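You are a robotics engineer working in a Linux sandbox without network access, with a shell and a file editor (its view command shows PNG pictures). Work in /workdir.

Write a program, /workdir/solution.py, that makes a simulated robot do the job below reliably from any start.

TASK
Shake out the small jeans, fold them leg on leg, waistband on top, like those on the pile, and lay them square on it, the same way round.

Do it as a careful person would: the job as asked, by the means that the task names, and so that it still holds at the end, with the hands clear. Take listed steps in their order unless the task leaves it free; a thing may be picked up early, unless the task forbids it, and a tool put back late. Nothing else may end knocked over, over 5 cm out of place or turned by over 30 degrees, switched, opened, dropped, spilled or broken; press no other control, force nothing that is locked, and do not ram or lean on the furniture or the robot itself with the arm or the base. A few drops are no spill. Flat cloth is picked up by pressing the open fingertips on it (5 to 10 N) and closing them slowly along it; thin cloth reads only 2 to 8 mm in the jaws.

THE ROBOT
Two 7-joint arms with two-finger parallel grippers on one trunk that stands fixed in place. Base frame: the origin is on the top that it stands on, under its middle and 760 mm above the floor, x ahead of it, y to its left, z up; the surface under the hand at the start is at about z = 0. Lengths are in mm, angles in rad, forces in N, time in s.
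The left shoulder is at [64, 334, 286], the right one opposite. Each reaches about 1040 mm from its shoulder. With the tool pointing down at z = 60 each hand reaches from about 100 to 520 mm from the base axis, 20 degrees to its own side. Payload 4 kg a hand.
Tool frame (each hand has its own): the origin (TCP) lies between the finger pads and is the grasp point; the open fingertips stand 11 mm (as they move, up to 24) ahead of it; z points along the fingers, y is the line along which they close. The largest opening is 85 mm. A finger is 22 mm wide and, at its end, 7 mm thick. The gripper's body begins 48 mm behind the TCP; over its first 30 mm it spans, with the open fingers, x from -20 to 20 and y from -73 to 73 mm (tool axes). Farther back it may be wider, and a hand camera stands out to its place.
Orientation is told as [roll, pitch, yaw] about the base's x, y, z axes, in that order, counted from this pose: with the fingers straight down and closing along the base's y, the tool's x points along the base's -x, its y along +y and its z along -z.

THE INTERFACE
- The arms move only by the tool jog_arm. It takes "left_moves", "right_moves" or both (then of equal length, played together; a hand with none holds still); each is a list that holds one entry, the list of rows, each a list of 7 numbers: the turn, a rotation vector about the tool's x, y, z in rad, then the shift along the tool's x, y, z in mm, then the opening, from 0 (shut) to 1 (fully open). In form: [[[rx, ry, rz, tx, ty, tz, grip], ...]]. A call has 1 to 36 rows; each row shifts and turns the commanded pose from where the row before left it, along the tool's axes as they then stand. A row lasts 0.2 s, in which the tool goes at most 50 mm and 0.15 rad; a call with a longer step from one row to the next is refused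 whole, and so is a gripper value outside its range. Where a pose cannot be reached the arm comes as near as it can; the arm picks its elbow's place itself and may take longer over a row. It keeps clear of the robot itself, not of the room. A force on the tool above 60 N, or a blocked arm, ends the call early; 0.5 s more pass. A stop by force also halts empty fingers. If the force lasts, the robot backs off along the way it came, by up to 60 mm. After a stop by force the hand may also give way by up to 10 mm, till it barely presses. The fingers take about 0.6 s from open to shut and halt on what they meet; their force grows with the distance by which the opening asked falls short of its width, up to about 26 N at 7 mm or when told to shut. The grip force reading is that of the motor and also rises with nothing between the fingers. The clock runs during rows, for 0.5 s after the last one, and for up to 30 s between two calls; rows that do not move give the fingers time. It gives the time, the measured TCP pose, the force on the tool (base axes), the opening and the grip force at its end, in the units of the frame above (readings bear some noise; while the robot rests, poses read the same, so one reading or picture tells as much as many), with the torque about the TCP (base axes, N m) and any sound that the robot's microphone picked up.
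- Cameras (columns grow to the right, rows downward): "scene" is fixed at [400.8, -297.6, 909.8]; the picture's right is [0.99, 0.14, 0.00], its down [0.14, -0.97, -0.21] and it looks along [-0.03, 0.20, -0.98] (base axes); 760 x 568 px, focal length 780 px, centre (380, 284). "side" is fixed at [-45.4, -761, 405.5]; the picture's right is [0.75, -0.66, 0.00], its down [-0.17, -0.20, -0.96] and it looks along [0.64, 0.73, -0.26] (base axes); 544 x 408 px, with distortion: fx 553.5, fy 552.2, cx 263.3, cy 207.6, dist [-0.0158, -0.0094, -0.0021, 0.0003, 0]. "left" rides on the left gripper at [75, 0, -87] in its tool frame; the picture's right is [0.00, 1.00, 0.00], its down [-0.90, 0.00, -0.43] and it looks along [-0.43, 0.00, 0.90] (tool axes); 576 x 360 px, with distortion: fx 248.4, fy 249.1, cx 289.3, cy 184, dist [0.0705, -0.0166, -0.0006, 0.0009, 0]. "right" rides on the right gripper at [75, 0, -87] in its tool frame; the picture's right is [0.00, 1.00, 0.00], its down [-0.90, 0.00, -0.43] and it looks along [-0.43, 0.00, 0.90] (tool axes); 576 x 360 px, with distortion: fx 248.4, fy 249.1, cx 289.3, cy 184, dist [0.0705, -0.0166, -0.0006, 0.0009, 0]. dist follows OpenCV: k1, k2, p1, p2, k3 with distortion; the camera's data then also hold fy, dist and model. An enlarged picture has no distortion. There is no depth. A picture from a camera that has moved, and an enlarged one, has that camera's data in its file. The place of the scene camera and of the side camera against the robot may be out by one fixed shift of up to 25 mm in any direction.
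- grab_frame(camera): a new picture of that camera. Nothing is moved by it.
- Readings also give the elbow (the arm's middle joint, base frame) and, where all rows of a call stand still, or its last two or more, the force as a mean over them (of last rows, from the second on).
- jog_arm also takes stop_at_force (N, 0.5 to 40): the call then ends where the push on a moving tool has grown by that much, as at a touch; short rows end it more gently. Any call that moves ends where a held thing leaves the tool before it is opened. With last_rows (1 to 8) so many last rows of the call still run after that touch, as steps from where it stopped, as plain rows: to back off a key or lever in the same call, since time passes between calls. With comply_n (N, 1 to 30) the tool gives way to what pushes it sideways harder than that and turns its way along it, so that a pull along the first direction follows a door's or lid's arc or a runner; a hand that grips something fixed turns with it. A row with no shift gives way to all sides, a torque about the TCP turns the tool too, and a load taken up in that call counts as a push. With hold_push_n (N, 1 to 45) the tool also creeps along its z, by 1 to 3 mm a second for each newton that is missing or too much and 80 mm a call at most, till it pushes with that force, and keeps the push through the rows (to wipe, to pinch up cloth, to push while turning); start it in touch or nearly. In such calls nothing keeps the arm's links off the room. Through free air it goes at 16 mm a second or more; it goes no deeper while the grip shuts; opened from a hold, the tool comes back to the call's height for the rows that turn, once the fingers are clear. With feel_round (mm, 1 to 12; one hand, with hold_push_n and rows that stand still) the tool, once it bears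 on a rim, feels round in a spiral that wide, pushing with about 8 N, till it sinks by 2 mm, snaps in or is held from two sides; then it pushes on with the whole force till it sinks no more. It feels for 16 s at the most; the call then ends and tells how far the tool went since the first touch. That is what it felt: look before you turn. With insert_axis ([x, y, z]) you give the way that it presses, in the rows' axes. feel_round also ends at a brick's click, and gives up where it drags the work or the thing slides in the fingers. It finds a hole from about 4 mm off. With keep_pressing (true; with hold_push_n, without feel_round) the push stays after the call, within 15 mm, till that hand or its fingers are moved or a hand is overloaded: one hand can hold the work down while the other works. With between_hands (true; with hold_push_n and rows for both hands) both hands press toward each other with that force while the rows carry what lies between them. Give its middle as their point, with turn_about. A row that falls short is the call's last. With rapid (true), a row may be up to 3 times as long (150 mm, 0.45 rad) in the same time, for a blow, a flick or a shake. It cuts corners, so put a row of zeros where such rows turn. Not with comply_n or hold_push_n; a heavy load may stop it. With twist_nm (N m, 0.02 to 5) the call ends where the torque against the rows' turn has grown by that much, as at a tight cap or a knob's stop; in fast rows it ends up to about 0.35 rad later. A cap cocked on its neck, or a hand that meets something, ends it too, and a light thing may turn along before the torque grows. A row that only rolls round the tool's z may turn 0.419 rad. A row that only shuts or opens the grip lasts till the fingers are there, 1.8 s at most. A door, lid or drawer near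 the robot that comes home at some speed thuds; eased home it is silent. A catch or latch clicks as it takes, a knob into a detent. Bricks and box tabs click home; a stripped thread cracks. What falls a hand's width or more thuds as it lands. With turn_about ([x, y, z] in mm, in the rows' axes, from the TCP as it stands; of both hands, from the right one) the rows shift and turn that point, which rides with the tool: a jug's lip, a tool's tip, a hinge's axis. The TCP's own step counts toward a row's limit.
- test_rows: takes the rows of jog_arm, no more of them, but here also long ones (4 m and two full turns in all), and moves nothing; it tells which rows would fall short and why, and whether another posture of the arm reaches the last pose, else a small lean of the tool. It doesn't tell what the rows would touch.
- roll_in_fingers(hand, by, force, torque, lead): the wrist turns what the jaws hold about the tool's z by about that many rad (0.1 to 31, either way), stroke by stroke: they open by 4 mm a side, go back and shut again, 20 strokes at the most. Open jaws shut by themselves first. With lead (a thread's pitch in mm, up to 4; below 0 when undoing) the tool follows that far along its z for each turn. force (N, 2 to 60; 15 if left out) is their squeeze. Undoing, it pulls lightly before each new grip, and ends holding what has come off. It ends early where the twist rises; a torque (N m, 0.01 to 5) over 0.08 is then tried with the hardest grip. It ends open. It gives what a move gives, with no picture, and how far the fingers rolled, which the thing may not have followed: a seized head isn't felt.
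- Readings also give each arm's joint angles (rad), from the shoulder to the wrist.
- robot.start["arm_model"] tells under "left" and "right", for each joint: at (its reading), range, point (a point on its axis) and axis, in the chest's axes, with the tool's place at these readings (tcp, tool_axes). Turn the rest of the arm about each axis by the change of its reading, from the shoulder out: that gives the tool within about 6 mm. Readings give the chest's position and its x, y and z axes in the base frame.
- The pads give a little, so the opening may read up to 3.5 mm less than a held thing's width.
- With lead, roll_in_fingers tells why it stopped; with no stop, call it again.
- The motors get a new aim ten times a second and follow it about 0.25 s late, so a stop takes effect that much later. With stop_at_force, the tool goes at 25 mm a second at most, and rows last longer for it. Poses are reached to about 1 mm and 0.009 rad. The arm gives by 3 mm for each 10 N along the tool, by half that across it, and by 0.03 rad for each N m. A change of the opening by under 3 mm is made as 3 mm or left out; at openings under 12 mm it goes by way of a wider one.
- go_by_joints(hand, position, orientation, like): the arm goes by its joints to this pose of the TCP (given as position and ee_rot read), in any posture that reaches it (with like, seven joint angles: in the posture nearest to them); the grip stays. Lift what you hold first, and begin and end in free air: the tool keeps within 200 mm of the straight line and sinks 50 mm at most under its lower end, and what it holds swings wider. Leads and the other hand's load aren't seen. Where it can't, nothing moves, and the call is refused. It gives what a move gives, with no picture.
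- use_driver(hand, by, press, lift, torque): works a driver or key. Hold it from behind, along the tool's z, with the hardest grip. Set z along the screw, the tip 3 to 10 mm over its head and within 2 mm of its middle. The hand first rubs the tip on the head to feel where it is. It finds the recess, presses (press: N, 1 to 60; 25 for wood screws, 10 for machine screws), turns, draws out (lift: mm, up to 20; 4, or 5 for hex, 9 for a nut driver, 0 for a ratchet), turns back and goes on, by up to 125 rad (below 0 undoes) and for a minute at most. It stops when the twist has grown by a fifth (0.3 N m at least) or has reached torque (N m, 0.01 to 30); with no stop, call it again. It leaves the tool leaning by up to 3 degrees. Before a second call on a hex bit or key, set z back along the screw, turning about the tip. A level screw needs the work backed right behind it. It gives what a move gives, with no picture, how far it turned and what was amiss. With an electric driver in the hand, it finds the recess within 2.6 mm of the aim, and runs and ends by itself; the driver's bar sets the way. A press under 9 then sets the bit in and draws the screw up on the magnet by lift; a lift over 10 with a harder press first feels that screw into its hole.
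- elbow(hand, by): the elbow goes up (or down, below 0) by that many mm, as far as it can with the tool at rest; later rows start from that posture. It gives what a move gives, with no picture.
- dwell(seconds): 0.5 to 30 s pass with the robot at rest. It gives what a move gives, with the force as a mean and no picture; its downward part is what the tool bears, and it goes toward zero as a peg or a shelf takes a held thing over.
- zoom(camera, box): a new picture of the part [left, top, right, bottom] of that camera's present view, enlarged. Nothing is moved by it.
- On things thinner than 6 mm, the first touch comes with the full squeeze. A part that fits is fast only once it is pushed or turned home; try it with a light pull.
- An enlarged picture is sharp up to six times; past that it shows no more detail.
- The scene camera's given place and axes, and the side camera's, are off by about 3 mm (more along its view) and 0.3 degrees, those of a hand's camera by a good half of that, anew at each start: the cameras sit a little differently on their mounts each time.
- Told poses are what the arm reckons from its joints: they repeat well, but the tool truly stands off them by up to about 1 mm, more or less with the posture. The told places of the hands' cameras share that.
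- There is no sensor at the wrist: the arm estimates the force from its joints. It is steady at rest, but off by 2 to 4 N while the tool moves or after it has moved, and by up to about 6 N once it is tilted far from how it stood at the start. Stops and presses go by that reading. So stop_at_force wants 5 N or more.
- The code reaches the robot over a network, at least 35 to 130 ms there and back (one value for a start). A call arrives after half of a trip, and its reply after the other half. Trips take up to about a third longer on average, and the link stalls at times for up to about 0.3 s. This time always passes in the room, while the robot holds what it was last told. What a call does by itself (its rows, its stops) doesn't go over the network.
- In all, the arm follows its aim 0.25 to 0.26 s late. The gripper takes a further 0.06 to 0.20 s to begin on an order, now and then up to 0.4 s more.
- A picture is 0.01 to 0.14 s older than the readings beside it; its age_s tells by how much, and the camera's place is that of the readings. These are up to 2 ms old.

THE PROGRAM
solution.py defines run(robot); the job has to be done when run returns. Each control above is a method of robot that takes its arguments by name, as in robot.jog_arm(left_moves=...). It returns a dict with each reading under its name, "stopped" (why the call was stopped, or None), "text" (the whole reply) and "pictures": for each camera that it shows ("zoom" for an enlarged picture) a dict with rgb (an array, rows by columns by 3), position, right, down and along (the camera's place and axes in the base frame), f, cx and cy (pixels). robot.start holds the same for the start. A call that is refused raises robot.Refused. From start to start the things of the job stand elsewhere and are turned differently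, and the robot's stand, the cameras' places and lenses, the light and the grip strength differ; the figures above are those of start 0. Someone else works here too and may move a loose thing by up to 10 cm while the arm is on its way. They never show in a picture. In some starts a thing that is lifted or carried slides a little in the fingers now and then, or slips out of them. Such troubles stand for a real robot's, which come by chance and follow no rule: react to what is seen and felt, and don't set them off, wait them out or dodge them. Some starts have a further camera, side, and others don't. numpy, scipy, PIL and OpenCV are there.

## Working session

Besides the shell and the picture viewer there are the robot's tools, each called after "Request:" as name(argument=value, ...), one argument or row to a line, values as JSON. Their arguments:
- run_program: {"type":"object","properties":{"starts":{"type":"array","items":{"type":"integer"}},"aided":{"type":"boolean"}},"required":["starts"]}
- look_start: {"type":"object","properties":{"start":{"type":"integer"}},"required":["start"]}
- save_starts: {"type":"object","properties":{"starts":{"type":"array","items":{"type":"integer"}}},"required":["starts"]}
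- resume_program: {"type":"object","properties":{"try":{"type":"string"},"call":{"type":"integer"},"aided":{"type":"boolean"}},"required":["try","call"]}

Start 0 reads:
time_s: 0.0
left_position: [460.0, -11.1, 366.8]
left_ee_rot: [0.002, 0.002, 0.003]
left_wrist_force: [0.0, 0.0, 0.0]
left_wrist_torque: [0.0, 0.0, 0.0]
left_grip_width: 85.3
left_gripper_force: 0.0
left_joint angles: [0.747, 0.529, 0.086, 0.955, -0.044, 1.662, 2.463]
left_elbow: [220.1, 189.0, 649.0]
right_position: [429.5, -453.8, 343.5]
right_ee_rot: [-0.002, 0.0, 0.0]
right_wrist_force: [0.0, 0.0, 0.0]
right_wrist_torque: [0.0, 0.0, 0.0]
right_grip_width: 85.3
right_gripper_force: 0.1
right_joint angles: [0.518, 0.284, 1.131, 1.557, -0.258, 1.463, -2.517]
right_elbow: [171.9, -276.0, 687.9]
chest position: [-0.1, 0.2, 285.8]
chest axes: [[1.0, 0.0004, 0.0], [-0.0004, 1.0, 0.0], [0.0, 0.0, 1.0]]
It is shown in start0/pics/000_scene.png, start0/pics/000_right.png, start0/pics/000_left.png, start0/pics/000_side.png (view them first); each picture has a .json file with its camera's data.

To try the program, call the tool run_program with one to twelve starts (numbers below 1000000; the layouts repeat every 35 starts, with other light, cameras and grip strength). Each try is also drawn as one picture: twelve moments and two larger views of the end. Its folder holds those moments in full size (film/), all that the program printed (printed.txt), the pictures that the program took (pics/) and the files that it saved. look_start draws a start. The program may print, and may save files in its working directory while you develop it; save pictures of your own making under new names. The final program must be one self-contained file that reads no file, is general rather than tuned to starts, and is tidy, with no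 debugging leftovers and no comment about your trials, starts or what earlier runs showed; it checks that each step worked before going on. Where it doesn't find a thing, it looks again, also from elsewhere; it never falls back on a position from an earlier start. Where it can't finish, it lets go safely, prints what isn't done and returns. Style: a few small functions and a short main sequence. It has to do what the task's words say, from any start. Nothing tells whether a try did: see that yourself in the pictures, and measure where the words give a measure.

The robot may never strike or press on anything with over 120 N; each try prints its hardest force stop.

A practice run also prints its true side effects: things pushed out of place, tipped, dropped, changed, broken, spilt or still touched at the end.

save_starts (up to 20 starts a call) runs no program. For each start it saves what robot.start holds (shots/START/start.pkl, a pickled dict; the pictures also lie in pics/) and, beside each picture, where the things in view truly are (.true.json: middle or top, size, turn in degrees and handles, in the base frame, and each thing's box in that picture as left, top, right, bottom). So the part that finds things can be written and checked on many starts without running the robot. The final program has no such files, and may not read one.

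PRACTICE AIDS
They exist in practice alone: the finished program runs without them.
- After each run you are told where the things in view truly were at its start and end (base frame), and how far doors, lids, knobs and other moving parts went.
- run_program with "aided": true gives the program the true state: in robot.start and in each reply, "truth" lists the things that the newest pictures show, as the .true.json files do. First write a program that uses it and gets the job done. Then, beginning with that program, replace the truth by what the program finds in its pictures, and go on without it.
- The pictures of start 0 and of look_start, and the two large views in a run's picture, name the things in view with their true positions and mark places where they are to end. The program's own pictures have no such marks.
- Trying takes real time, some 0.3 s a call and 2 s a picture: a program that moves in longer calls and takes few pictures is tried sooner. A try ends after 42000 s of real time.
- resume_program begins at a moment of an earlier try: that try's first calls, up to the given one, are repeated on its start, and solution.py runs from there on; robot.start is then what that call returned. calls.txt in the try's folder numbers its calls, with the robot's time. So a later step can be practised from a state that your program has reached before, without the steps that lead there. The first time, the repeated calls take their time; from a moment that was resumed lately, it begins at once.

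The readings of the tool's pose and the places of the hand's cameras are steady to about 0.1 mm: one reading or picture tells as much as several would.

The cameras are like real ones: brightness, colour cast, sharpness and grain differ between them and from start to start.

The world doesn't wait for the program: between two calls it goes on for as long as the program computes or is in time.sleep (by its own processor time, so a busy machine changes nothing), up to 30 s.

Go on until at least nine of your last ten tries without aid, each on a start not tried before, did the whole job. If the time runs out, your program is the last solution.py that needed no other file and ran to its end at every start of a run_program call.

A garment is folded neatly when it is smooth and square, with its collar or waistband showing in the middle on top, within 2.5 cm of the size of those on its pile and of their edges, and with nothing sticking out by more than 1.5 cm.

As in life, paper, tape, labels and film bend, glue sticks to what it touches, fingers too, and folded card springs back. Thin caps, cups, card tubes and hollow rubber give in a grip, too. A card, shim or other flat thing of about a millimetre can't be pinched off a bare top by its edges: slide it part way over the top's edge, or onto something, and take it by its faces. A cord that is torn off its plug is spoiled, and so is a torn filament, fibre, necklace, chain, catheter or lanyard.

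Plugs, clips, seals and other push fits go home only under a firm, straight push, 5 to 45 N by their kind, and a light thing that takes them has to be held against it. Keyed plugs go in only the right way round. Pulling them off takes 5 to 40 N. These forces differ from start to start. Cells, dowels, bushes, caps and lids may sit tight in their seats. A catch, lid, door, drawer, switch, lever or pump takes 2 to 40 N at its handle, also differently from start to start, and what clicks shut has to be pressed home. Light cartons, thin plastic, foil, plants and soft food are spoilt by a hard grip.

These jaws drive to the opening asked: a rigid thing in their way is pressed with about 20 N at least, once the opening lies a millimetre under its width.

```bash
cd /workdir; ls -laR . | head -50; cat start0/pics/*.json; nproc; free -g
```

```text
.:
total 16
drwxr-xr-x  4 agent agent 4096 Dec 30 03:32 .
drwxr-xr-x 22 root  root  4096 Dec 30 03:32 ..
drwxr-xr-x  2 agent agent 4096 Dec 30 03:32 pics
drwxr-xr-x  3 agent agent 4096 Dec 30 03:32 start0

./pics:
total 8
drwxr-xr-x 2 agent agent 4096 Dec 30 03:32 .
drwxr-xr-x 4 agent agent 4096 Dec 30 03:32 ..

./start0:
total 12
drwxr-xr-x 3 agent agent 4096 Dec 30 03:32 .
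drwxr-xr-x 4 agent agent 4096 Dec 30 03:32 ..
drwxr-xr-x 2 agent agent 4096 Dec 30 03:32 pics

./start0/pics:
total 1456
drwxr-xr-x 2 agent agent   4096 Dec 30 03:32 .
drwxr-xr-x 3 agent agent   4096 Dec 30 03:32 ..
-rw-r--r-- 1 agent agent    271 Jan  1  1970 000_left.json
-rw-r--r-- 1 agent agent 278399 Jan  1  1970 000_left.png
-rw-r--r-- 1 agent agent    273 Jan  1  1970 000_right.json
-rw-r--r-- 1 agent agent 274006 Jan  1  1970 000_right.png
-rw-r--r-- 1 agent agent    195 Jan  1  1970 000_scene.json
-rw-r--r-- 1 agent agent 588994 Jan  1  1970 000_scene.png
-rw-r--r-- 1 agent agent    274 Jan  1  1970 000_side.json
-rw-r--r-- 1 agent agent 323016 Jan  1  1970 000_side.png
{"position": [384.4, -11.6, 454.0], "right": [-0.0049, 1.0, 0.0026], "down": [0.9031, 0.0033, 0.4294], "along": [0.4294, 0.0044, -0.9031], "f": 248.4, "cx": 289.3, "cy": 184.0, "fy": 249.1, "dist": [0.0705, -0.0166, -0.0006, 0.0009, 0], "model": "radial", "age_s": 0.048}{"position": [353.6, -453.1, 430.9], "right": [-0.0019, 1.0, -0.0002], "down": [0.9022, 0.0018, 0.4314], "along": [0.4314, 0.0008, -0.9022], "f": 248.4, "cx": 289.3, "cy": 184.0, "fy": 249.1, "dist": [0.0705, -0.0166, -0.0006, 0.0009, 0], "model": "radial", "age_s": 0.023}{"position": [400.8, -297.6, 909.8], "right": [0.9901, 0.1403, 0.0], "down": [0.1373, -0.9691, -0.2051], "along": [-0.0288, 0.2031, -0.9787], "f": 780.3, "cx": 380.0, "cy": 284.0, "age_s": 0.027}{"position": [-45.4, -761.0, 405.5], "right": [0.7514, -0.6599, 0.0], "down": [-0.173, -0.1969, -0.965], "along": [0.6368, 0.7251, -0.2621], "f": 553.5, "cx": 263.3, "cy": 207.6, "fy": 552.2, "dist": [-0.0158, -0.0094, -0.0021, 0.0003, 0], "model": "radial", "age_s": 0.032}2
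               total        used        free      shared  buff/cache   available
Mem:               3           0           3           0           0           3
Swap:              0           0           0
```

View /workdir/start0/pics/000_scene.png

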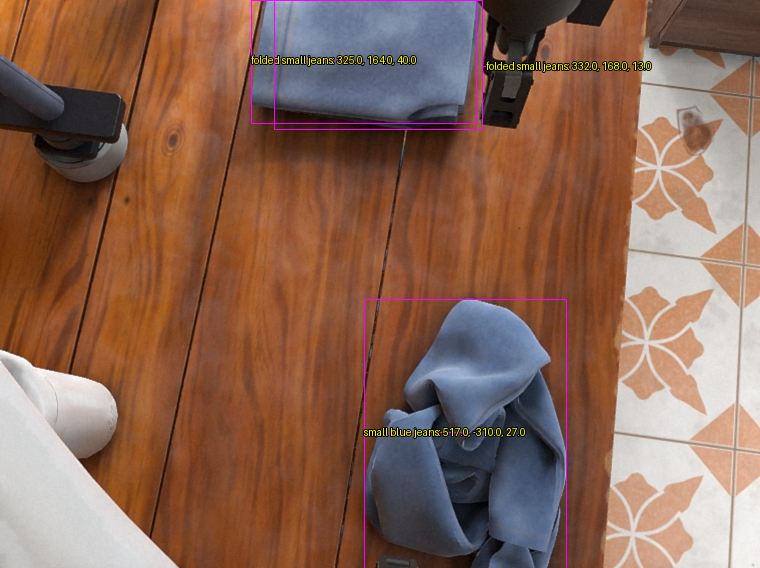

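View /workdir/start0/pics/000_side.png

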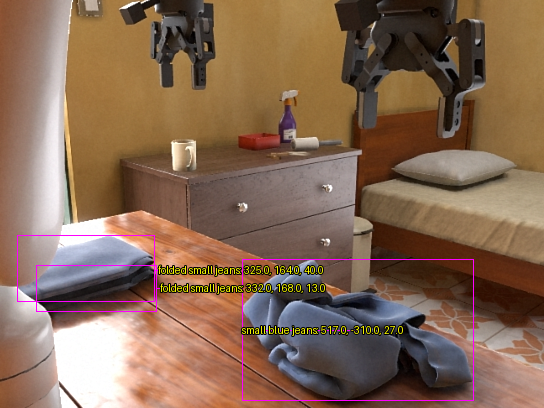

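View /workdir/start0/pics/000_left.png

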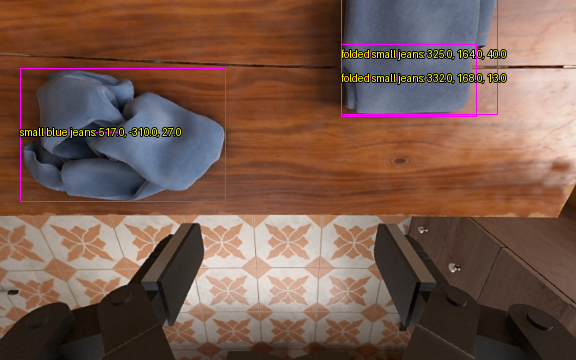

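View /workdir/start0/pics/000_right.png

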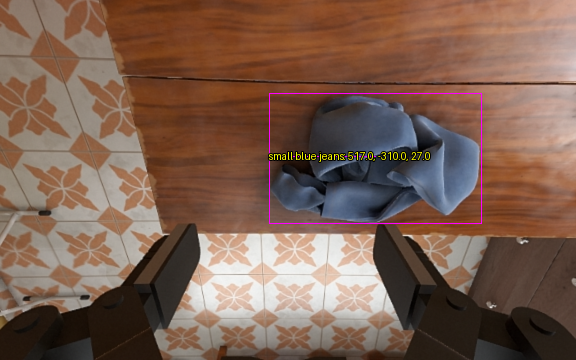

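Request:
save_starts(
  starts=[0,1,2,3,4,5,6,7,8,9,10,11,12,13,14,15,16,17,18,19],
)

```text
shots/0: start.pkl, pics/000_scene.true.json, pics/000_right.true.json, pics/000_left.true.json, pics/000_side.true.json
shots/1: start.pkl, pics/000_scene.true.json, pics/000_right.true.json, pics/000_left.true.json, pics/000_side.true.json
shots/2: start.pkl, pics/000_scene.true.json, pics/000_right.true.json, pics/000_left.true.json, pics/000_side.true.json
shots/3: start.pkl, pics/000_scene.true.json, pics/000_right.true.json, pics/000_left.true.json, pics/000_side.true.json
shots/4: start.pkl, pics/000_scene.true.json, pics/000_right.true.json, pics/000_left.true.json, pics/000_side.true.json
shots/5: start.pkl, pics/000_scene.true.json, pics/000_right.true.json, pics/000_left.true.json, pics/000_side.true.json
shots/6: start.pkl, pics/000_scene.true.json, pics/000_right.true.json, pics/000_left.true.json, pics/000_side.true.json
shots/7: start.pkl, pics/000_scene.true.json, pics/000_right.true.json, pics/000_left.true.json, pics/000_side.true.json
shots/8: start.pkl, pics/000_scene.true.json, pics/000_right.true.json, pics/000_left.true.json, pics/000_side.true.json
shots/9: start.pkl, pics/000_scene.true.json, pics/000_right.true.json, pics/000_left.true.json, pics/000_side.true.json
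shots/10: start.pkl, pics/000_scene.true.json, pics/000_right.true.json, pics/000_left.true.json, pics/000_side.true.json
shots/11: start.pkl, pics/000_scene.true.json, pics/000_right.true.json, pics/000_left.true.json, pics/000_side.true.json
shots/12: start.pkl, pics/000_scene.true.json, pics/000_right.true.json, pics/000_left.true.json, pics/000_side.true.json
shots/13: start.pkl, pics/000_scene.true.json, pics/000_right.true.json, pics/000_left.true.json, pics/000_side.true.json
shots/14: start.pkl, pics/000_scene.true.json, pics/000_right.true.json, pics/000_left.true.json, pics/000_side.true.json
shots/15: start.pkl, pics/000_scene.true.json, pics/000_right.true.json, pics/000_left.true.json, pics/000_side.true.json
shots/16: start.pkl, pics/000_scene.true.json, pics/000_right.true.json, pics/000_left.true.json, pics/000_side.true.json
shots/17: start.pkl, pics/000_scene.true.json, pics/000_right.true.json, pics/000_left.true.json, pics/000_side.true.json
shots/18: start.pkl, pics/000_scene.true.json, pics/000_right.true.json, pics/000_left.true.json, pics/000_side.true.json
shots/19: start.pkl, pics/000_scene.true.json, pics/000_right.true.json, pics/000_left.true.json, pics/000_side.true.json
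```

Request:
save_starts(
  starts=[20,21,22,23,24,25,26,27,28,29,30,31,32,33,34,35,36,70],
)

```text
shots/20: start.pkl, pics/000_scene.true.json, pics/000_right.true.json, pics/000_left.true.json, pics/000_side.true.json
shots/21: start.pkl, pics/000_scene.true.json, pics/000_right.true.json, pics/000_left.true.json, pics/000_side.true.json
shots/22: start.pkl, pics/000_scene.true.json, pics/000_right.true.json, pics/000_left.true.json, pics/000_side.true.json
shots/23: start.pkl, pics/000_scene.true.json, pics/000_right.true.json, pics/000_left.true.json, pics/000_side.true.json
shots/24: start.pkl, pics/000_scene.true.json, pics/000_right.true.json, pics/000_left.true.json, pics/000_side.true.json
shots/25: start.pkl, pics/000_scene.true.json, pics/000_right.true.json, pics/000_left.true.json, pics/000_side.true.json
shots/26: start.pkl, pics/000_scene.true.json, pics/000_right.true.json, pics/000_left.true.json, pics/000_side.true.json
shots/27: start.pkl, pics/000_scene.true.json, pics/000_right.true.json, pics/000_left.true.json, pics/000_side.true.json
shots/28: start.pkl, pics/000_scene.true.json, pics/000_right.true.json, pics/000_left.true.json, pics/000_side.true.json
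shots/29: start.pkl, pics/000_scene.true.json, pics/000_right.true.json, pics/000_left.true.json, pics/000_side.true.json
shots/30: start.pkl, pics/000_scene.true.json, pics/000_right.true.json, pics/000_left.true.json, pics/000_side.true.json
shots/31: start.pkl, pics/000_scene.true.json, pics/000_right.true.json, pics/000_left.true.json, pics/000_side.true.json
shots/32: start.pkl, pics/000_scene.true.json, pics/000_right.true.json, pics/000_left.true.json, pics/000_side.true.json
shots/33: start.pkl, pics/000_scene.true.json, pics/000_right.true.json, pics/000_left.true.json, pics/000_side.true.json
shots/34: start.pkl, pics/000_scene.true.json, pics/000_right.true.json, pics/000_left.true.json, pics/000_side.true.json
shots/35: start.pkl, pics/000_scene.true.json, pics/000_right.true.json, pics/000_left.true.json, pics/000_side.true.json
shots/36: start.pkl, pics/000_scene.true.json, pics/000_right.true.json, pics/000_left.true.json, pics/000_side.true.json
shots/70: start.pkl, pics/000_scene.true.json, pics/000_right.true.json, pics/000_left.true.json, pics/000_side.true.json
```

```bash
cd /workdir; ls -R shots/0; cat shots/0/pics/000_scene.true.json; echo; python3 -c "
import pickle,pprint
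d=pickle.load(open('shots/0/start.pkl','rb'))
for k,v in d.items():
    if k=='pictures':
        for c,p in v.items(): print(c,{a:(b if a!='rgb' else b.shape) for a,b in p.items()})
    else: print(k, v)
"; python3 -c "import sys,cv2,scipy,numpy;print(sys.version,cv2.__version__,scipy.__version__,numpy.__version__)"; pip list 2>/dev/null
```

```text
shots/0:
pics
start.pkl

shots/0/pics:
000_left.json
000_left.png
000_left.true.json
000_right.json
000_right.png
000_right.true.json
000_scene.json
000_scene.png
000_scene.true.json
000_side.json
000_side.png
000_side.true.json
{"time_s": 0.0, "things": [{"name": "small blue jeans", "centre": [517.0, -310.0, 27.0], "corners": [[404.0, -388.0, 8.0], [563.0, -490.0, 8.0], [582.0, -196.0, 46.0], [490.0, -131.0, 9.0]], "top_z": 106.0, "own_corners": [[517.0, -466.0, 19.0], [577.0, -370.0, 24.0], [595.0, -243.0, 10.0], [518.0, -332.0, 6.0]], "lies_open": 0.26, "neck": [516.0, -269.0, 2.0], "box": [364, 299, 566, 568]}, {"name": "folded small jeans", "centre": [325.0, 164.0, 40.0], "size": [199.0, 264.0, 27.0], "yaw": 91.0, "tilt": 0, "foot_top_z": [27.0, 54.0], "box": [251, 0, 476, 123]}, {"name": "folded small jeans", "centre": [332.0, 168.0, 13.0], "size": [199.0, 264.0, 27.0], "yaw": 89.0, "tilt": 0, "foot_top_z": [-1.0, 28.0], "box": [274, 0, 482, 129]}]}
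stopped None
text time_s: 0.0
left_position: [460.0, -11.1, 366.8]
left_ee_rot: [0.002, 0.002, 0.003]
left_wrist_force: [0.0, 0.0, 0.0]
left_wrist_torque: [0.0, 0.0, 0.0]
left_grip_width: 85.3
left_gripper_force: 0.0
left_joint angles: [0.747, 0.529, 0.086, 0.955, -0.044, 1.662, 2.463]
left_elbow: [220.1, 189.0, 649.0]
right_position: [429.5, -453.8, 343.5]
right_ee_rot: [-0.002, 0.0, 0.0]
right_wrist_force: [0.0, 0.0, 0.0]
right_wrist_torque: [0.0, 0.0, 0.0]
right_grip_width: 85.3
right_gripper_force: 0.1
right_joint angles: [0.518, 0.284, 1.131, 1.557, -0.258, 1.463, -2.517]
right_elbow: [171.9, -276.0, 687.9]
chest position: [-0.1, 0.2, 285.8]
chest axes: [[1.0, 0.0004, 0.0], [-0.0004, 1.0, 0.0], [0.0, 0.0, 1.0]]
time_s 0.0
left_position [460.0, -11.1, 366.8]
left_ee_rot [0.002, 0.002, 0.003]
left_wrist_force [0.0, 0.0, 0.0]
left_wrist_torque [0.0, 0.0, 0.0]
left_grip_width 85.3
left_gripper_force 0.0
left_joint angles [0.747, 0.529, 0.086, 0.955, -0.044, 1.662, 2.463]
left_elbow [220.1, 189.0, 649.0]
right_position [429.5, -453.8, 343.5]
right_ee_rot [-0.002, 0.0, 0.0]
right_wrist_force [0.0, 0.0, 0.0]
right_wrist_torque [0.0, 0.0, 0.0]
right_grip_width 85.3
right_gripper_force 0.1
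right_joint angles [0.518, 0.284, 1.131, 1.557, -0.258, 1.463, -2.517]
right_elbow [171.9, -276.0, 687.9]
chest position [-0.1, 0.2, 285.8]
chest axes [[1.0, 0.0004, 0.0], [-0.0004, 1.0, 0.0], [0.0, 0.0, 1.0]]
scene {'position': array([ 400.8, -297.6,  909.8]), 'right': array([0.9901, 0.1403, 0.    ]), 'down': array([ 0.1373, -0.9691, -0.2051]), 'along': array([-0.0288,  0.2031, -0.9787]), 'f': 780.3, 'cx': 380.0, 'cy': 284.0, 'age_s': 0.027, 'rgb': (568, 760, 3)}
right {'position': array([ 353.6, -453.1,  430.9]), 'right': array([-1.9e-03,  1.0e+00, -2.0e-04]), 'down': array([0.9022, 0.0018, 0.4314]), 'along': array([ 4.314e-01,  8.000e-04, -9.022e-01]), 'f': 248.4, 'cx': 289.3, 'cy': 184.0, 'fy': 249.1, 'dist': array([ 0.0705, -0.0166, -0.0006,  0.0009,  0.    ]), 'model': 'radial', 'age_s': 0.023, 'rgb': (360, 576, 3)}
left {'position': array([384.4, -11.6, 454. ]), 'right': array([-0.0049,  1.    ,  0.0026]), 'down': array([0.9031, 0.0033, 0.4294]), 'along': array([ 0.4294,  0.0044, -0.9031]), 'f': 248.4, 'cx': 289.3, 'cy': 184.0, 'fy': 249.1, 'dist': array([ 0.0705, -0.0166, -0.0006,  0.0009,  0.    ]), 'model': 'radial', 'age_s': 0.048, 'rgb': (360, 576, 3)}
side {'position': array([ -45.4, -761. ,  405.5]), 'right': array([ 0.7514, -0.6599,  0.    ]), 'down': array([-0.173 , -0.1969, -0.965 ]), 'along': array([ 0.6368,  0.7251, -0.2621]), 'f': 553.5, 'cx': 263.3, 'cy': 207.6, 'fy': 552.2, 'dist': array([-0.0158, -0.0094, -0.0021,  0.0003,  0.    ]), 'model': 'radial', 'age_s': 0.032, 'rgb': (408, 544, 3)}
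arm_model {'left': {'at': [0.74613, 0.52953, 0.08604, 0.95417, -0.04311, 1.6612, 2.46283], 'range': [[-3.05433, 3.05433], [-2.19911, 2.19911], [-3.05433, 3.05433], [0.03491, 2.53073], [-3.05433, 3.05433], [-2.04204, 2.04204], [-3.05433, 3.05433]], 'point': [[60.0, 330.0, -128.3], [63.6, 333.9, 0.0], [146.0, 266.5, 181.6], [220.1, 189.4, 362.9], [378.1, 54.5, 381.1], [460.3, -11.6, 390.5], [460.0, -11.5, 223.0]], 'axis': [[0.0, 0.0, -1.0], [0.6789, 0.7343, 0.0], [0.3709, -0.3429, 0.863], [0.6219, 0.7819, 0.0434], [0.7772, -0.623, 0.0886], [0.6255, 0.7803, 0.0004], [-0.001, 0.0014, -1.0]], 'slides': [False, False, False, False, False, False, False], 'tcp': [459.9, -11.3, 81.0], 'tool_axes': [[-1.0, -0.0031, 0.001], [-0.0031, 1.0, 0.0014], [-0.001, 0.0014, -1.0]]}, 'right': {'at': [0.51906, 0.28431, 1.13115, 1.55736, -0.25761, 1.46293, -2.51746], 'range': [[-3.05433, 3.05433], [-2.19911, 2.19911], [-3.05433, 3.05433], [0.03491, 2.53073], [-3.05433, 3.05433], [-2.04204, 2.04204], [-3.05433, 3.05433]], 'point': [[60.0, -330.0, -128.3], [62.7, -334.7, 0.0], [117.1, -310.9, 202.0], [171.8, -276.6, 402.3], [343.4, -392.6, 378.5], [429.0, -454.0, 367.2], [429.2, -454.0, 199.8]], 'axis': [[0.0, 0.0, 1.0], [-0.4961, 0.8683, 0.0], [-0.2435, -0.1391, -0.9599], [0.543, 0.8005, -0.2538], [-0.8069, 0.5811, 0.1064], [0.5844, 0.8115, -0.0004], [-0.0007, 0.0011, 1.0]], 'slides': [False, False, False, False, False, False, False], 'tcp': [429.3, -454.2, 57.7], 'tool_axes': [[-1.0, -0.0001, -0.0007], [-0.0001, 1.0, -0.0011], [0.0007, -0.0011, -1.0]]}}
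3.13.15 (main, Aug  5 2026, 12:25:43) [GCC 15.3.0] 4.12.0 1.16.1 2.3.5
```

```bash
cd /workdir; mkdir -p tools viz; cat > tools/sheet.py <<'E'
import cv2,numpy as np,sys,os
def sheet(files,out,cols=4,w=480,labels=None):
    ims=[]
    for i,f in enumerate(files):
        im=cv2.imread(f) if isinstance(f,str) else f
        if im is None: im=np.zeros((300,400,3),np.uint8)
        h=int(im.shape[0]*w/im.shape[1]); im=cv2.resize(im,(w,h),interpolation=cv2.INTER_AREA)
        lab=labels[i] if labels else (f if isinstance(f,str) else '')
        cv2.putText(im,str(lab)[-40:],(4,16),0,0.5,(0,255,255),1,cv2.LINE_AA)
        ims.append(im)
    H=max(i.shape[0] for i in ims)
    ims=[cv2.copyMakeBorder(i,0,H-i.shape[0],0,0,0) for i in ims]
    while len(ims)%cols: ims.append(np.zeros_like(ims[0]))
    cv2.imwrite(out,np.vstack([np.hstack(ims[i:i+cols]) for i in range(0,len(ims),cols)]))
if __name__=='__main__':
    sheet(sys.argv[4:],sys.argv[1],int(sys.argv[2]),int(sys.argv[3]))
E
python3 tools/sheet.py viz/s1.png 5 380 $(for i in $(seq 0 19); do echo shots/$i/pics/000_scene.png; done)
python3 tools/sheet.py viz/s2.png 5 380 $(for i in $(seq 20 36) 70; do echo shots/$i/pics/000_scene.png; done)
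python3 - <<'E'
import json,pickle,numpy as np
for s in list(range(37))+[70]:
    d=pickle.load(open(f'shots/{s}/start.pkl','rb'))
    th={}
    for c in d['pictures']:
        for t in json.load(open(f'shots/{s}/pics/000_{c}.true.json'))['things']:
            th[(t['name'],tuple(t['centre']))]=t
    print(s,list(d['pictures']),d['left_position'],d['right_position'],d['chest position'],d['pictures']['scene']['position'],d['pictures']['scene']['f'])
    for t in th.values(): print('    ',t['name'],t['centre'],t.get('size'),t.get('yaw'),t.get('top_z'),t.get('foot_top_z'),t.get('lies_open'))
E
```

```text
0 ['scene', 'right', 'left', 'side'] [460.0, -11.1, 366.8] [429.5, -453.8, 343.5] [-0.1, 0.2, 285.8] [ 400.8 -297.6  909.8] 780.3
     small blue jeans [517.0, -310.0, 27.0] None None 106.0 None 0.26
     folded small jeans [325.0, 164.0, 40.0] [199.0, 264.0, 27.0] 91.0 None [27.0, 54.0] None
     folded small jeans [332.0, 168.0, 13.0] [199.0, 264.0, 27.0] 89.0 None [-1.0, 28.0] None
1 ['scene', 'right', 'left', 'side'] [436.1, 146.0, 303.5] [413.6, -200.1, 356.4] [-0.1, 0.0, 285.7] [688.  -34.4 851.6] 780.3
     small blue jeans [641.0, -54.0, 27.0] None None 106.0 None 0.26
     folded small jeans [475.0, 414.0, 40.0] [199.0, 264.0, 27.0] 91.0 None [27.0, 54.0] None
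     folded small jeans [482.0, 418.0, 13.0] [199.0, 264.0, 27.0] 89.0 None [-1.0, 28.0] None
2 ['scene', 'right', 'left', 'side'] [407.9, 212.6, 340.7] [440.4, -131.3, 327.5] [-0.2, 0.1, 285.7] [695.4  25.2 810. ] 780.3
     small blue jeans [599.0, 26.0, 27.0] None None 106.0 None 0.26
     folded small jeans [425.0, 464.0, 40.0] [199.0, 264.0, 27.0] 91.0 None [27.0, 54.0] None
     folded small jeans [431.0, 468.0, 13.0] [199.0, 264.0, 27.0] 89.0 None [-1.0, 28.0] None
3 ['scene', 'right', 'left', 'side'] [412.4, 203.4, 344.8] [425.4, -174.3, 316.5] [-0.1, -0.0, 285.7] [113.7 -67.  851.5] 780.3
     small blue jeans [449.0, -60.0, 27.0] None None 106.0 None 0.26
     folded small jeans [275.0, 414.0, 40.0] [199.0, 264.0, 27.0] 91.0 None [27.0, 54.0] None
     folded small jeans [281.0, 418.0, 13.0] [199.0, 264.0, 27.0] 89.0 None [-1.0, 28.0] None
4 ['scene', 'right', 'left', 'side'] [441.3, 127.2, 309.2] [458.8, -291.7, 261.2] [-0.1, -0.1, 285.7] [ 542.  -165.1  849.2] 780.3
     small blue jeans [485.0, -39.0, 27.0] None None 106.0 None 0.26
     folded small jeans [275.0, 364.0, 40.0] [199.0, 264.0, 27.0] 91.0 None [27.0, 54.0] None
     folded small jeans [281.0, 368.0, 13.0] [199.0, 264.0, 27.0] 89.0 None [-1.0, 28.0] None
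5 ['scene', 'right', 'left', 'side'] [441.0, 129.2, 319.4] [475.9, -262.3, 313.4] [-0.1, 0.1, 285.8] [ 631.7 -104.8  822.3] 780.3
     small blue jeans [558.0, -97.0, 27.0] None None 106.0 None 0.26
     folded small jeans [375.0, 364.0, 40.0] [199.0, 264.0, 27.0] 91.0 None [27.0, 54.0] None
     folded small jeans [381.0, 368.0, 13.0] [199.0, 264.0, 27.0] 89.0 None [-1.0, 28.0] None
6 ['scene', 'right', 'left', 'side'] [454.8, -68.0, 367.1] [393.1, -540.9, 301.2] [-0.2, -0.2, 285.8] [ 500.  -199.   935.2] 780.3
     small blue jeans [272.0, -352.0, 27.0] None None 106.0 None 0.26
     folded small jeans [487.0, 98.0, 40.0] [199.0, 264.0, 27.0] 46.0 None [27.0, 54.0] None
     folded small jeans [495.0, 96.0, 13.0] [199.0, 264.0, 27.0] 44.0 None [-1.0, 28.0] None
7 ['scene', 'right', 'left', 'side'] [459.6, -8.8, 367.1] [396.5, -371.7, 315.6] [0.1, -0.1, 285.9] [ 237.7 -231.6  827.3] 780.3
     small blue jeans [612.0, -302.0, 27.0] None None 106.0 None 0.26
     folded small jeans [425.0, 164.0, 40.0] [199.0, 264.0, 27.0] 91.0 None [27.0, 54.0] None
     folded small jeans [432.0, 168.0, 13.0] [199.0, 264.0, 27.0] 89.0 None [-1.0, 28.0] None
8 ['scene', 'right', 'left', 'side'] [472.4, 269.1, 362.8] [447.7, -104.4, 304.6] [0.2, 0.0, 286.0] [390.6  16.2 890.1] 780.3
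     small blue jeans [522.0, 4.0, 27.0] None None 107.0 None 0.26
     folded small jeans [325.0, 464.0, 40.0] [199.0, 264.0, 27.0] 91.0 None [27.0, 54.0] None
     folded small jeans [332.0, 468.0, 13.0] [199.0, 264.0, 27.0] 89.0 None [-1.0, 28.0] None
9 ['scene', 'right', 'left', 'side'] [400.8, 227.4, 356.5] [448.7, -99.9, 289.6] [0.1, -0.1, 285.9] [242.2 100.3 842.1] 780.3
     small blue jeans [507.0, 26.0, 27.0] None None 107.0 None 0.26
     folded small jeans [325.0, 464.0, 40.0] [199.0, 264.0, 27.0] 91.0 None [27.0, 54.0] None
     folded small jeans [331.0, 468.0, 13.0] [199.0, 264.0, 27.0] 89.0 None [-1.0, 28.0] None
10 ['scene', 'right', 'left', 'side'] [424.2, 175.9, 259.1] [424.0, -178.5, 356.7] [-0.2, -0.0, 285.8] [177.8  -1.8 874. ] 780.3
     small blue jeans [456.0, -16.0, 27.0] None None 106.0 None 0.26
     folded small jeans [275.0, 414.0, 40.0] [199.0, 264.0, 27.0] 91.0 None [27.0, 54.0] None
     folded small jeans [281.0, 418.0, 13.0] [199.0, 264.0, 27.0] 89.0 None [-1.0, 28.0] None
11 ['scene', 'right', 'left', 'side'] [437.4, 141.7, 328.1] [431.6, -159.3, 324.0] [0.1, -0.0, 285.8] [676.7 -13.3 833.2] 780.3
     small blue jeans [653.0, -60.0, 27.0] None None 107.0 None 0.26
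     folded small jeans [475.0, 414.0, 40.0] [199.0, 264.0, 27.0] 91.0 None [27.0, 54.0] None
     folded small jeans [482.0, 418.0, 13.0] [199.0, 264.0, 27.0] 89.0 None [-1.0, 28.0] None
12 ['scene', 'right', 'left', 'side'] [543.2, -11.3, 305.5] [410.6, -458.6, 305.1] [-0.1, -0.1, 285.7] [ 739.6 -162.8  844.7] 780.3
     small blue jeans [599.0, -412.0, 27.0] None None 106.0 None 0.26
     folded small jeans [425.0, 64.0, 40.0] [199.0, 264.0, 27.0] 91.0 None [27.0, 54.0] None
     folded small jeans [432.0, 68.0, 13.0] [199.0, 264.0, 27.0] 89.0 None [-1.0, 28.0] None
13 ['scene', 'right', 'left', 'side'] [419.2, 188.6, 344.3] [417.9, -191.2, 346.5] [0.0, 0.0, 285.7] [225.4 -83.6 849.9] 780.3
     small blue jeans [518.0, -37.0, 27.0] None None 106.0 None 0.26
     folded small jeans [325.0, 414.0, 40.0] [199.0, 264.0, 27.0] 91.0 None [27.0, 54.0] None
     folded small jeans [331.0, 418.0, 13.0] [199.0, 264.0, 27.0] 89.0 None [-1.0, 28.0] None
14 ['scene', 'right', 'left', 'side'] [409.5, 207.8, 286.8] [413.3, -201.6, 356.1] [0.0, -0.1, 285.8] [606.5  73.2 891. ] 780.3
     small blue jeans [650.0, -41.0, 27.0] None None 106.0 None 0.26
     folded small jeans [475.0, 414.0, 40.0] [199.0, 264.0, 27.0] 91.0 None [27.0, 54.0] None
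     folded small jeans [481.0, 418.0, 13.0] [199.0, 264.0, 27.0] 89.0 None [-1.0, 28.0] None
15 ['scene', 'right', 'left', 'side'] [421.4, 184.3, 346.3] [427.1, -170.7, 265.0] [0.1, 0.1, 285.9] [  85.5 -118.7  831.2] 780.3
     small blue jeans [448.0, -47.0, 27.0] None None 106.0 None 0.26
     folded small jeans [275.0, 414.0, 40.0] [199.0, 264.0, 27.0] 91.0 None [27.0, 54.0] None
     folded small jeans [282.0, 418.0, 13.0] [199.0, 264.0, 27.0] 89.0 None [-1.0, 28.0] None
16 ['scene', 'right', 'left', 'side'] [423.8, 179.4, 279.4] [417.8, -192.6, 334.8] [-0.1, 0.1, 285.8] [227.2  43.7 864.8] 780.3
     small blue jeans [479.0, -65.0, 27.0] None None 106.0 None 0.26
     folded small jeans [275.0, 414.0, 40.0] [199.0, 264.0, 27.0] 91.0 None [27.0, 54.0] None
     folded small jeans [281.0, 418.0, 13.0] [199.0, 264.0, 27.0] 89.0 None [-1.0, 28.0] None
17 ['scene', 'right', 'left', 'side'] [423.2, 180.3, 352.5] [443.7, -122.3, 265.0] [-0.0, -0.1, 285.7] [141.6  91.6 810.2] 780.3
     small blue jeans [524.0, 29.0, 27.0] None None 106.0 None 0.26
     folded small jeans [325.0, 464.0, 40.0] [199.0, 264.0, 27.0] 91.0 None [27.0, 54.0] None
18 ['scene', 'right', 'left', 'side'] [498.5, 215.9, 296.4] [426.9, -170.3, 303.5] [0.2, 0.1, 285.8] [481.2 124.  850.8] 780.3
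     small blue jeans [625.0, -13.0, 27.0] None None 106.0 None 0.26
     folded small jeans [425.0, 464.0, 40.0] [199.0, 264.0, 27.0] 91.0 None [27.0, 54.0] None
     folded small jeans [431.0, 468.0, 13.0] [199.0, 264.0, 27.0] 89.0 None [-1.0, 28.0] None
19 ['scene', 'right', 'left', 'side'] [418.6, 191.0, 274.9] [418.7, -190.1, 343.3] [0.1, -0.0, 285.9] [237.1  42.  881. ] 780.3
     small blue jeans [454.0, -35.0, 27.0] None None 106.0 None 0.26
     folded small jeans [275.0, 414.0, 40.0] [199.0, 264.0, 27.0] 91.0 None [27.0, 54.0] None
     folded small jeans [281.0, 418.0, 13.0] [199.0, 264.0, 27.0] 89.0 None [-1.0, 28.0] None
20 ['scene', 'right', 'left', 'side'] [504.2, 201.3, 271.8] [478.1, -258.9, 277.2] [0.1, -0.1, 285.9] [182.   33.7 868.5] 780.3
     small blue jeans [533.0, -56.0, 27.0] None None 107.0 None 0.26
     folded small jeans [325.0, 364.0, 40.0] [199.0, 264.0, 27.0] 91.0 None [27.0, 54.0] None
     folded small jeans [331.0, 368.0, 13.0] [199.0, 264.0, 27.0] 89.0 None [-1.0, 28.0] None
21 ['scene', 'right', 'left', 'side'] [453.5, 76.0, 359.4] [435.4, -325.0, 291.4] [0.0, 0.1, 286.0] [179.8  97.1 866.5] 780.3
     small blue jeans [454.0, -111.0, 27.0] None None 106.0 None 0.26
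     folded small jeans [275.0, 314.0, 40.0] [199.0, 264.0, 27.0] 91.0 None [27.0, 54.0] None
22 ['scene', 'right', 'left', 'side'] [429.8, 163.3, 265.7] [408.4, -210.3, 354.0] [0.1, 0.0, 285.8] [1.217e+02 4.000e-01 8.590e+02] 780.3
     small blue jeans [453.0, -44.0, 27.0] None None 107.0 None 0.26
     folded small jeans [275.0, 364.0, 40.0] [199.0, 264.0, 27.0] 91.0 None [27.0, 54.0] None
     folded small jeans [281.0, 368.0, 13.0] [199.0, 264.0, 27.0] 89.0 None [-1.0, 28.0] None
23 ['scene', 'right', 'left', 'side'] [459.5, -18.3, 366.9] [474.0, -500.8, 302.3] [-0.1, 0.0, 285.7] [ 537.2 -324.4  915.7] 780.3
     small blue jeans [376.0, -286.0, 27.0] None None 106.0 None 0.26
     folded small jeans [225.0, 164.0, 40.0] [199.0, 264.0, 27.0] 91.0 None [27.0, 54.0] None
24 ['scene', 'right', 'left', 'side'] [438.4, 139.3, 306.0] [480.0, -255.8, 289.4] [0.1, -0.2, 285.9] [ 81.2   7.6 842.6] 780.3
     small blue jeans [463.0, -43.0, 27.0] None None 107.0 None 0.26
     folded small jeans [275.0, 414.0, 40.0] [199.0, 264.0, 27.0] 91.0 None [27.0, 54.0] None
     folded small jeans [281.0, 418.0, 13.0] [199.0, 264.0, 27.0] 89.0 None [-1.0, 28.0] None
25 ['scene', 'right', 'left', 'side'] [538.5, 73.9, 313.4] [446.1, -458.8, 365.0] [-0.1, -0.2, 286.0] [ 523.2 -145.6  945.7] 780.3
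     small blue jeans [644.0, -233.0, 27.0] None None 106.0 None 0.26
     folded small jeans [475.0, 214.0, 40.0] [199.0, 264.0, 27.0] 91.0 None [27.0, 54.0] None
     folded small jeans [482.0, 218.0, 13.0] [199.0, 264.0, 27.0] 89.0 None [-1.0, 28.0] None
26 ['scene', 'right', 'left', 'side'] [457.1, 293.9, 360.1] [505.2, -200.2, 281.4] [-0.0, 0.0, 285.9] [175.6  31.5 909.3] 780.3
     small blue jeans [496.0, 51.0, 27.0] None None 106.0 None 0.26
     folded small jeans [325.0, 464.0, 40.0] [199.0, 264.0, 27.0] 91.0 None [27.0, 54.0] None
     folded small jeans [331.0, 468.0, 13.0] [199.0, 264.0, 27.0] 89.0 None [-1.0, 28.0] None
27 ['scene', 'right', 'left', 'side'] [407.6, 212.1, 321.8] [433.3, -154.3, 342.9] [-0.0, -0.0, 285.6] [322.  -19.5 889.9] 780.3
     small blue jeans [422.0, -30.0, 27.0] None None 106.0 None 0.26
     folded small jeans [275.0, 414.0, 40.0] [199.0, 264.0, 27.0] 91.0 None [27.0, 54.0] None
     folded small jeans [282.0, 418.0, 13.0] [199.0, 264.0, 27.0] 89.0 None [-1.0, 28.0] None
28 ['scene', 'right', 'left', 'side'] [409.9, 208.6, 316.9] [433.8, -153.0, 282.9] [-0.0, -0.1, 285.8] [344.1 -74.8 859.1] 780.3
     small blue jeans [463.0, -60.0, 27.0] None None 106.0 None 0.26
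     folded small jeans [275.0, 414.0, 40.0] [199.0, 264.0, 27.0] 91.0 None [27.0, 54.0] None
     folded small jeans [281.0, 418.0, 13.0] [199.0, 264.0, 27.0] 89.0 None [-1.0, 28.0] None
29 ['scene', 'right', 'left', 'side'] [449.1, 99.6, 318.8] [377.5, -263.0, 366.9] [0.1, 0.0, 285.7] [ 119.1 -124.6  816.6] 780.3
     small blue jeans [543.0, -66.0, 27.0] None None 106.0 None 0.26
     folded small jeans [325.0, 364.0, 40.0] [199.0, 264.0, 27.0] 91.0 None [27.0, 54.0] None
     folded small jeans [332.0, 368.0, 13.0] [199.0, 264.0, 27.0] 89.0 None [-1.0, 28.0] None
30 ['scene', 'right', 'left', 'side'] [459.9, 10.7, 367.2] [363.4, -489.9, 349.5] [0.2, -0.0, 285.9] [ 667.  -165.7  931.8] 780.3
     small blue jeans [659.0, -317.0, 27.0] None None 106.0 None 0.26
     folded small jeans [475.0, 114.0, 40.0] [199.0, 264.0, 27.0] 91.0 None [27.0, 54.0] None
     folded small jeans [482.0, 118.0, 13.0] [199.0, 264.0, 27.0] 89.0 None [-1.0, 28.0] None
31 ['scene', 'right', 'left', 'side'] [417.1, 192.8, 334.2] [434.5, -151.2, 287.1] [0.1, 0.0, 285.8] [156.8  39.2 844.7] 780.3
     small blue jeans [490.0, -39.0, 27.0] None None 106.0 None 0.26
     folded small jeans [275.0, 414.0, 40.0] [199.0, 264.0, 27.0] 91.0 None [27.0, 54.0] None
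     folded small jeans [281.0, 418.0, 13.0] [199.0, 264.0, 27.0] 89.0 None [-1.0, 28.0] None
32 ['scene', 'right', 'left', 'side'] [423.4, 178.8, 362.6] [466.8, -278.5, 307.8] [0.0, -0.0, 286.0] [ 891.2  -12.7 1168.6] 780.3
     small blue jeans [606.0, -66.0, 27.0] None None 106.0 None 0.26
     folded small jeans [425.0, 364.0, 40.0] [199.0, 264.0, 27.0] 91.0 None [27.0, 54.0] None
     folded small jeans [431.0, 368.0, 13.0] [199.0, 264.0, 27.0] 89.0 None [-1.0, 28.0] None
33 ['scene', 'right', 'left', 'side'] [428.2, 167.7, 276.5] [434.2, -150.2, 284.3] [0.1, -0.0, 285.7] [131.5  -8.1 828.6] 780.3
     small blue jeans [466.0, -29.0, 27.0] None None 106.0 None 0.26
     folded small jeans [275.0, 414.0, 40.0] [199.0, 264.0, 27.0] 91.0 None [27.0, 54.0] None
     folded small jeans [281.0, 418.0, 13.0] [199.0, 264.0, 27.0] 89.0 None [-1.0, 28.0] None
34 ['scene', 'right', 'left', 'side'] [421.9, 183.0, 281.7] [416.7, -194.3, 329.5] [-0.0, 0.0, 285.7] [614.8 -22.9 829.1] 780.3
     small blue jeans [575.0, -35.0, 27.0] None None 106.0 None 0.26
     folded small jeans [375.0, 414.0, 40.0] [199.0, 264.0, 27.0] 91.0 None [27.0, 54.0] None
     folded small jeans [381.0, 418.0, 13.0] [199.0, 264.0, 27.0] 89.0 None [-1.0, 28.0] None
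35 ['scene', 'right', 'left', 'side'] [543.4, 1.4, 306.6] [409.5, -438.1, 279.2] [-0.0, 0.1, 285.7] [190.7 -99.7 867.9] 780.3
     small blue jeans [517.0, -310.0, 27.0] None None 106.0 None 0.26
     folded small jeans [325.0, 164.0, 40.0] [199.0, 264.0, 27.0] 91.0 None [27.0, 54.0] None
     folded small jeans [332.0, 168.0, 13.0] [199.0, 264.0, 27.0] 89.0 None [-1.0, 28.0] None
36 ['scene', 'right', 'left', 'side'] [430.9, 159.4, 291.7] [479.0, -255.6, 310.6] [0.1, 0.0, 285.8] [738.9 -68.5 823.2] 780.3
     small blue jeans [641.0, -54.0, 27.0] None None 106.0 None 0.26
     folded small jeans [475.0, 414.0, 40.0] [199.0, 264.0, 27.0] 91.0 None [27.0, 54.0] None
     folded small jeans [481.0, 418.0, 13.0] [199.0, 264.0, 27.0] 89.0 None [-1.0, 28.0] None
70 ['scene', 'right', 'left', 'side'] [543.4, 5.1, 290.5] [411.5, -568.3, 311.2] [0.0, 0.1, 285.7] [ 134.  -160.8  901.7] 728.0
     small blue jeans [517.0, -310.0, 27.0] None None 106.0 None 0.26
     folded small jeans [325.0, 164.0, 40.0] [199.0, 264.0, 27.0] 91.0 None [27.0, 54.0] None
     folded small jeans [332.0, 168.0, 13.0] [199.0, 264.0, 27.0] 89.0 None [-1.0, 28.0] None
```

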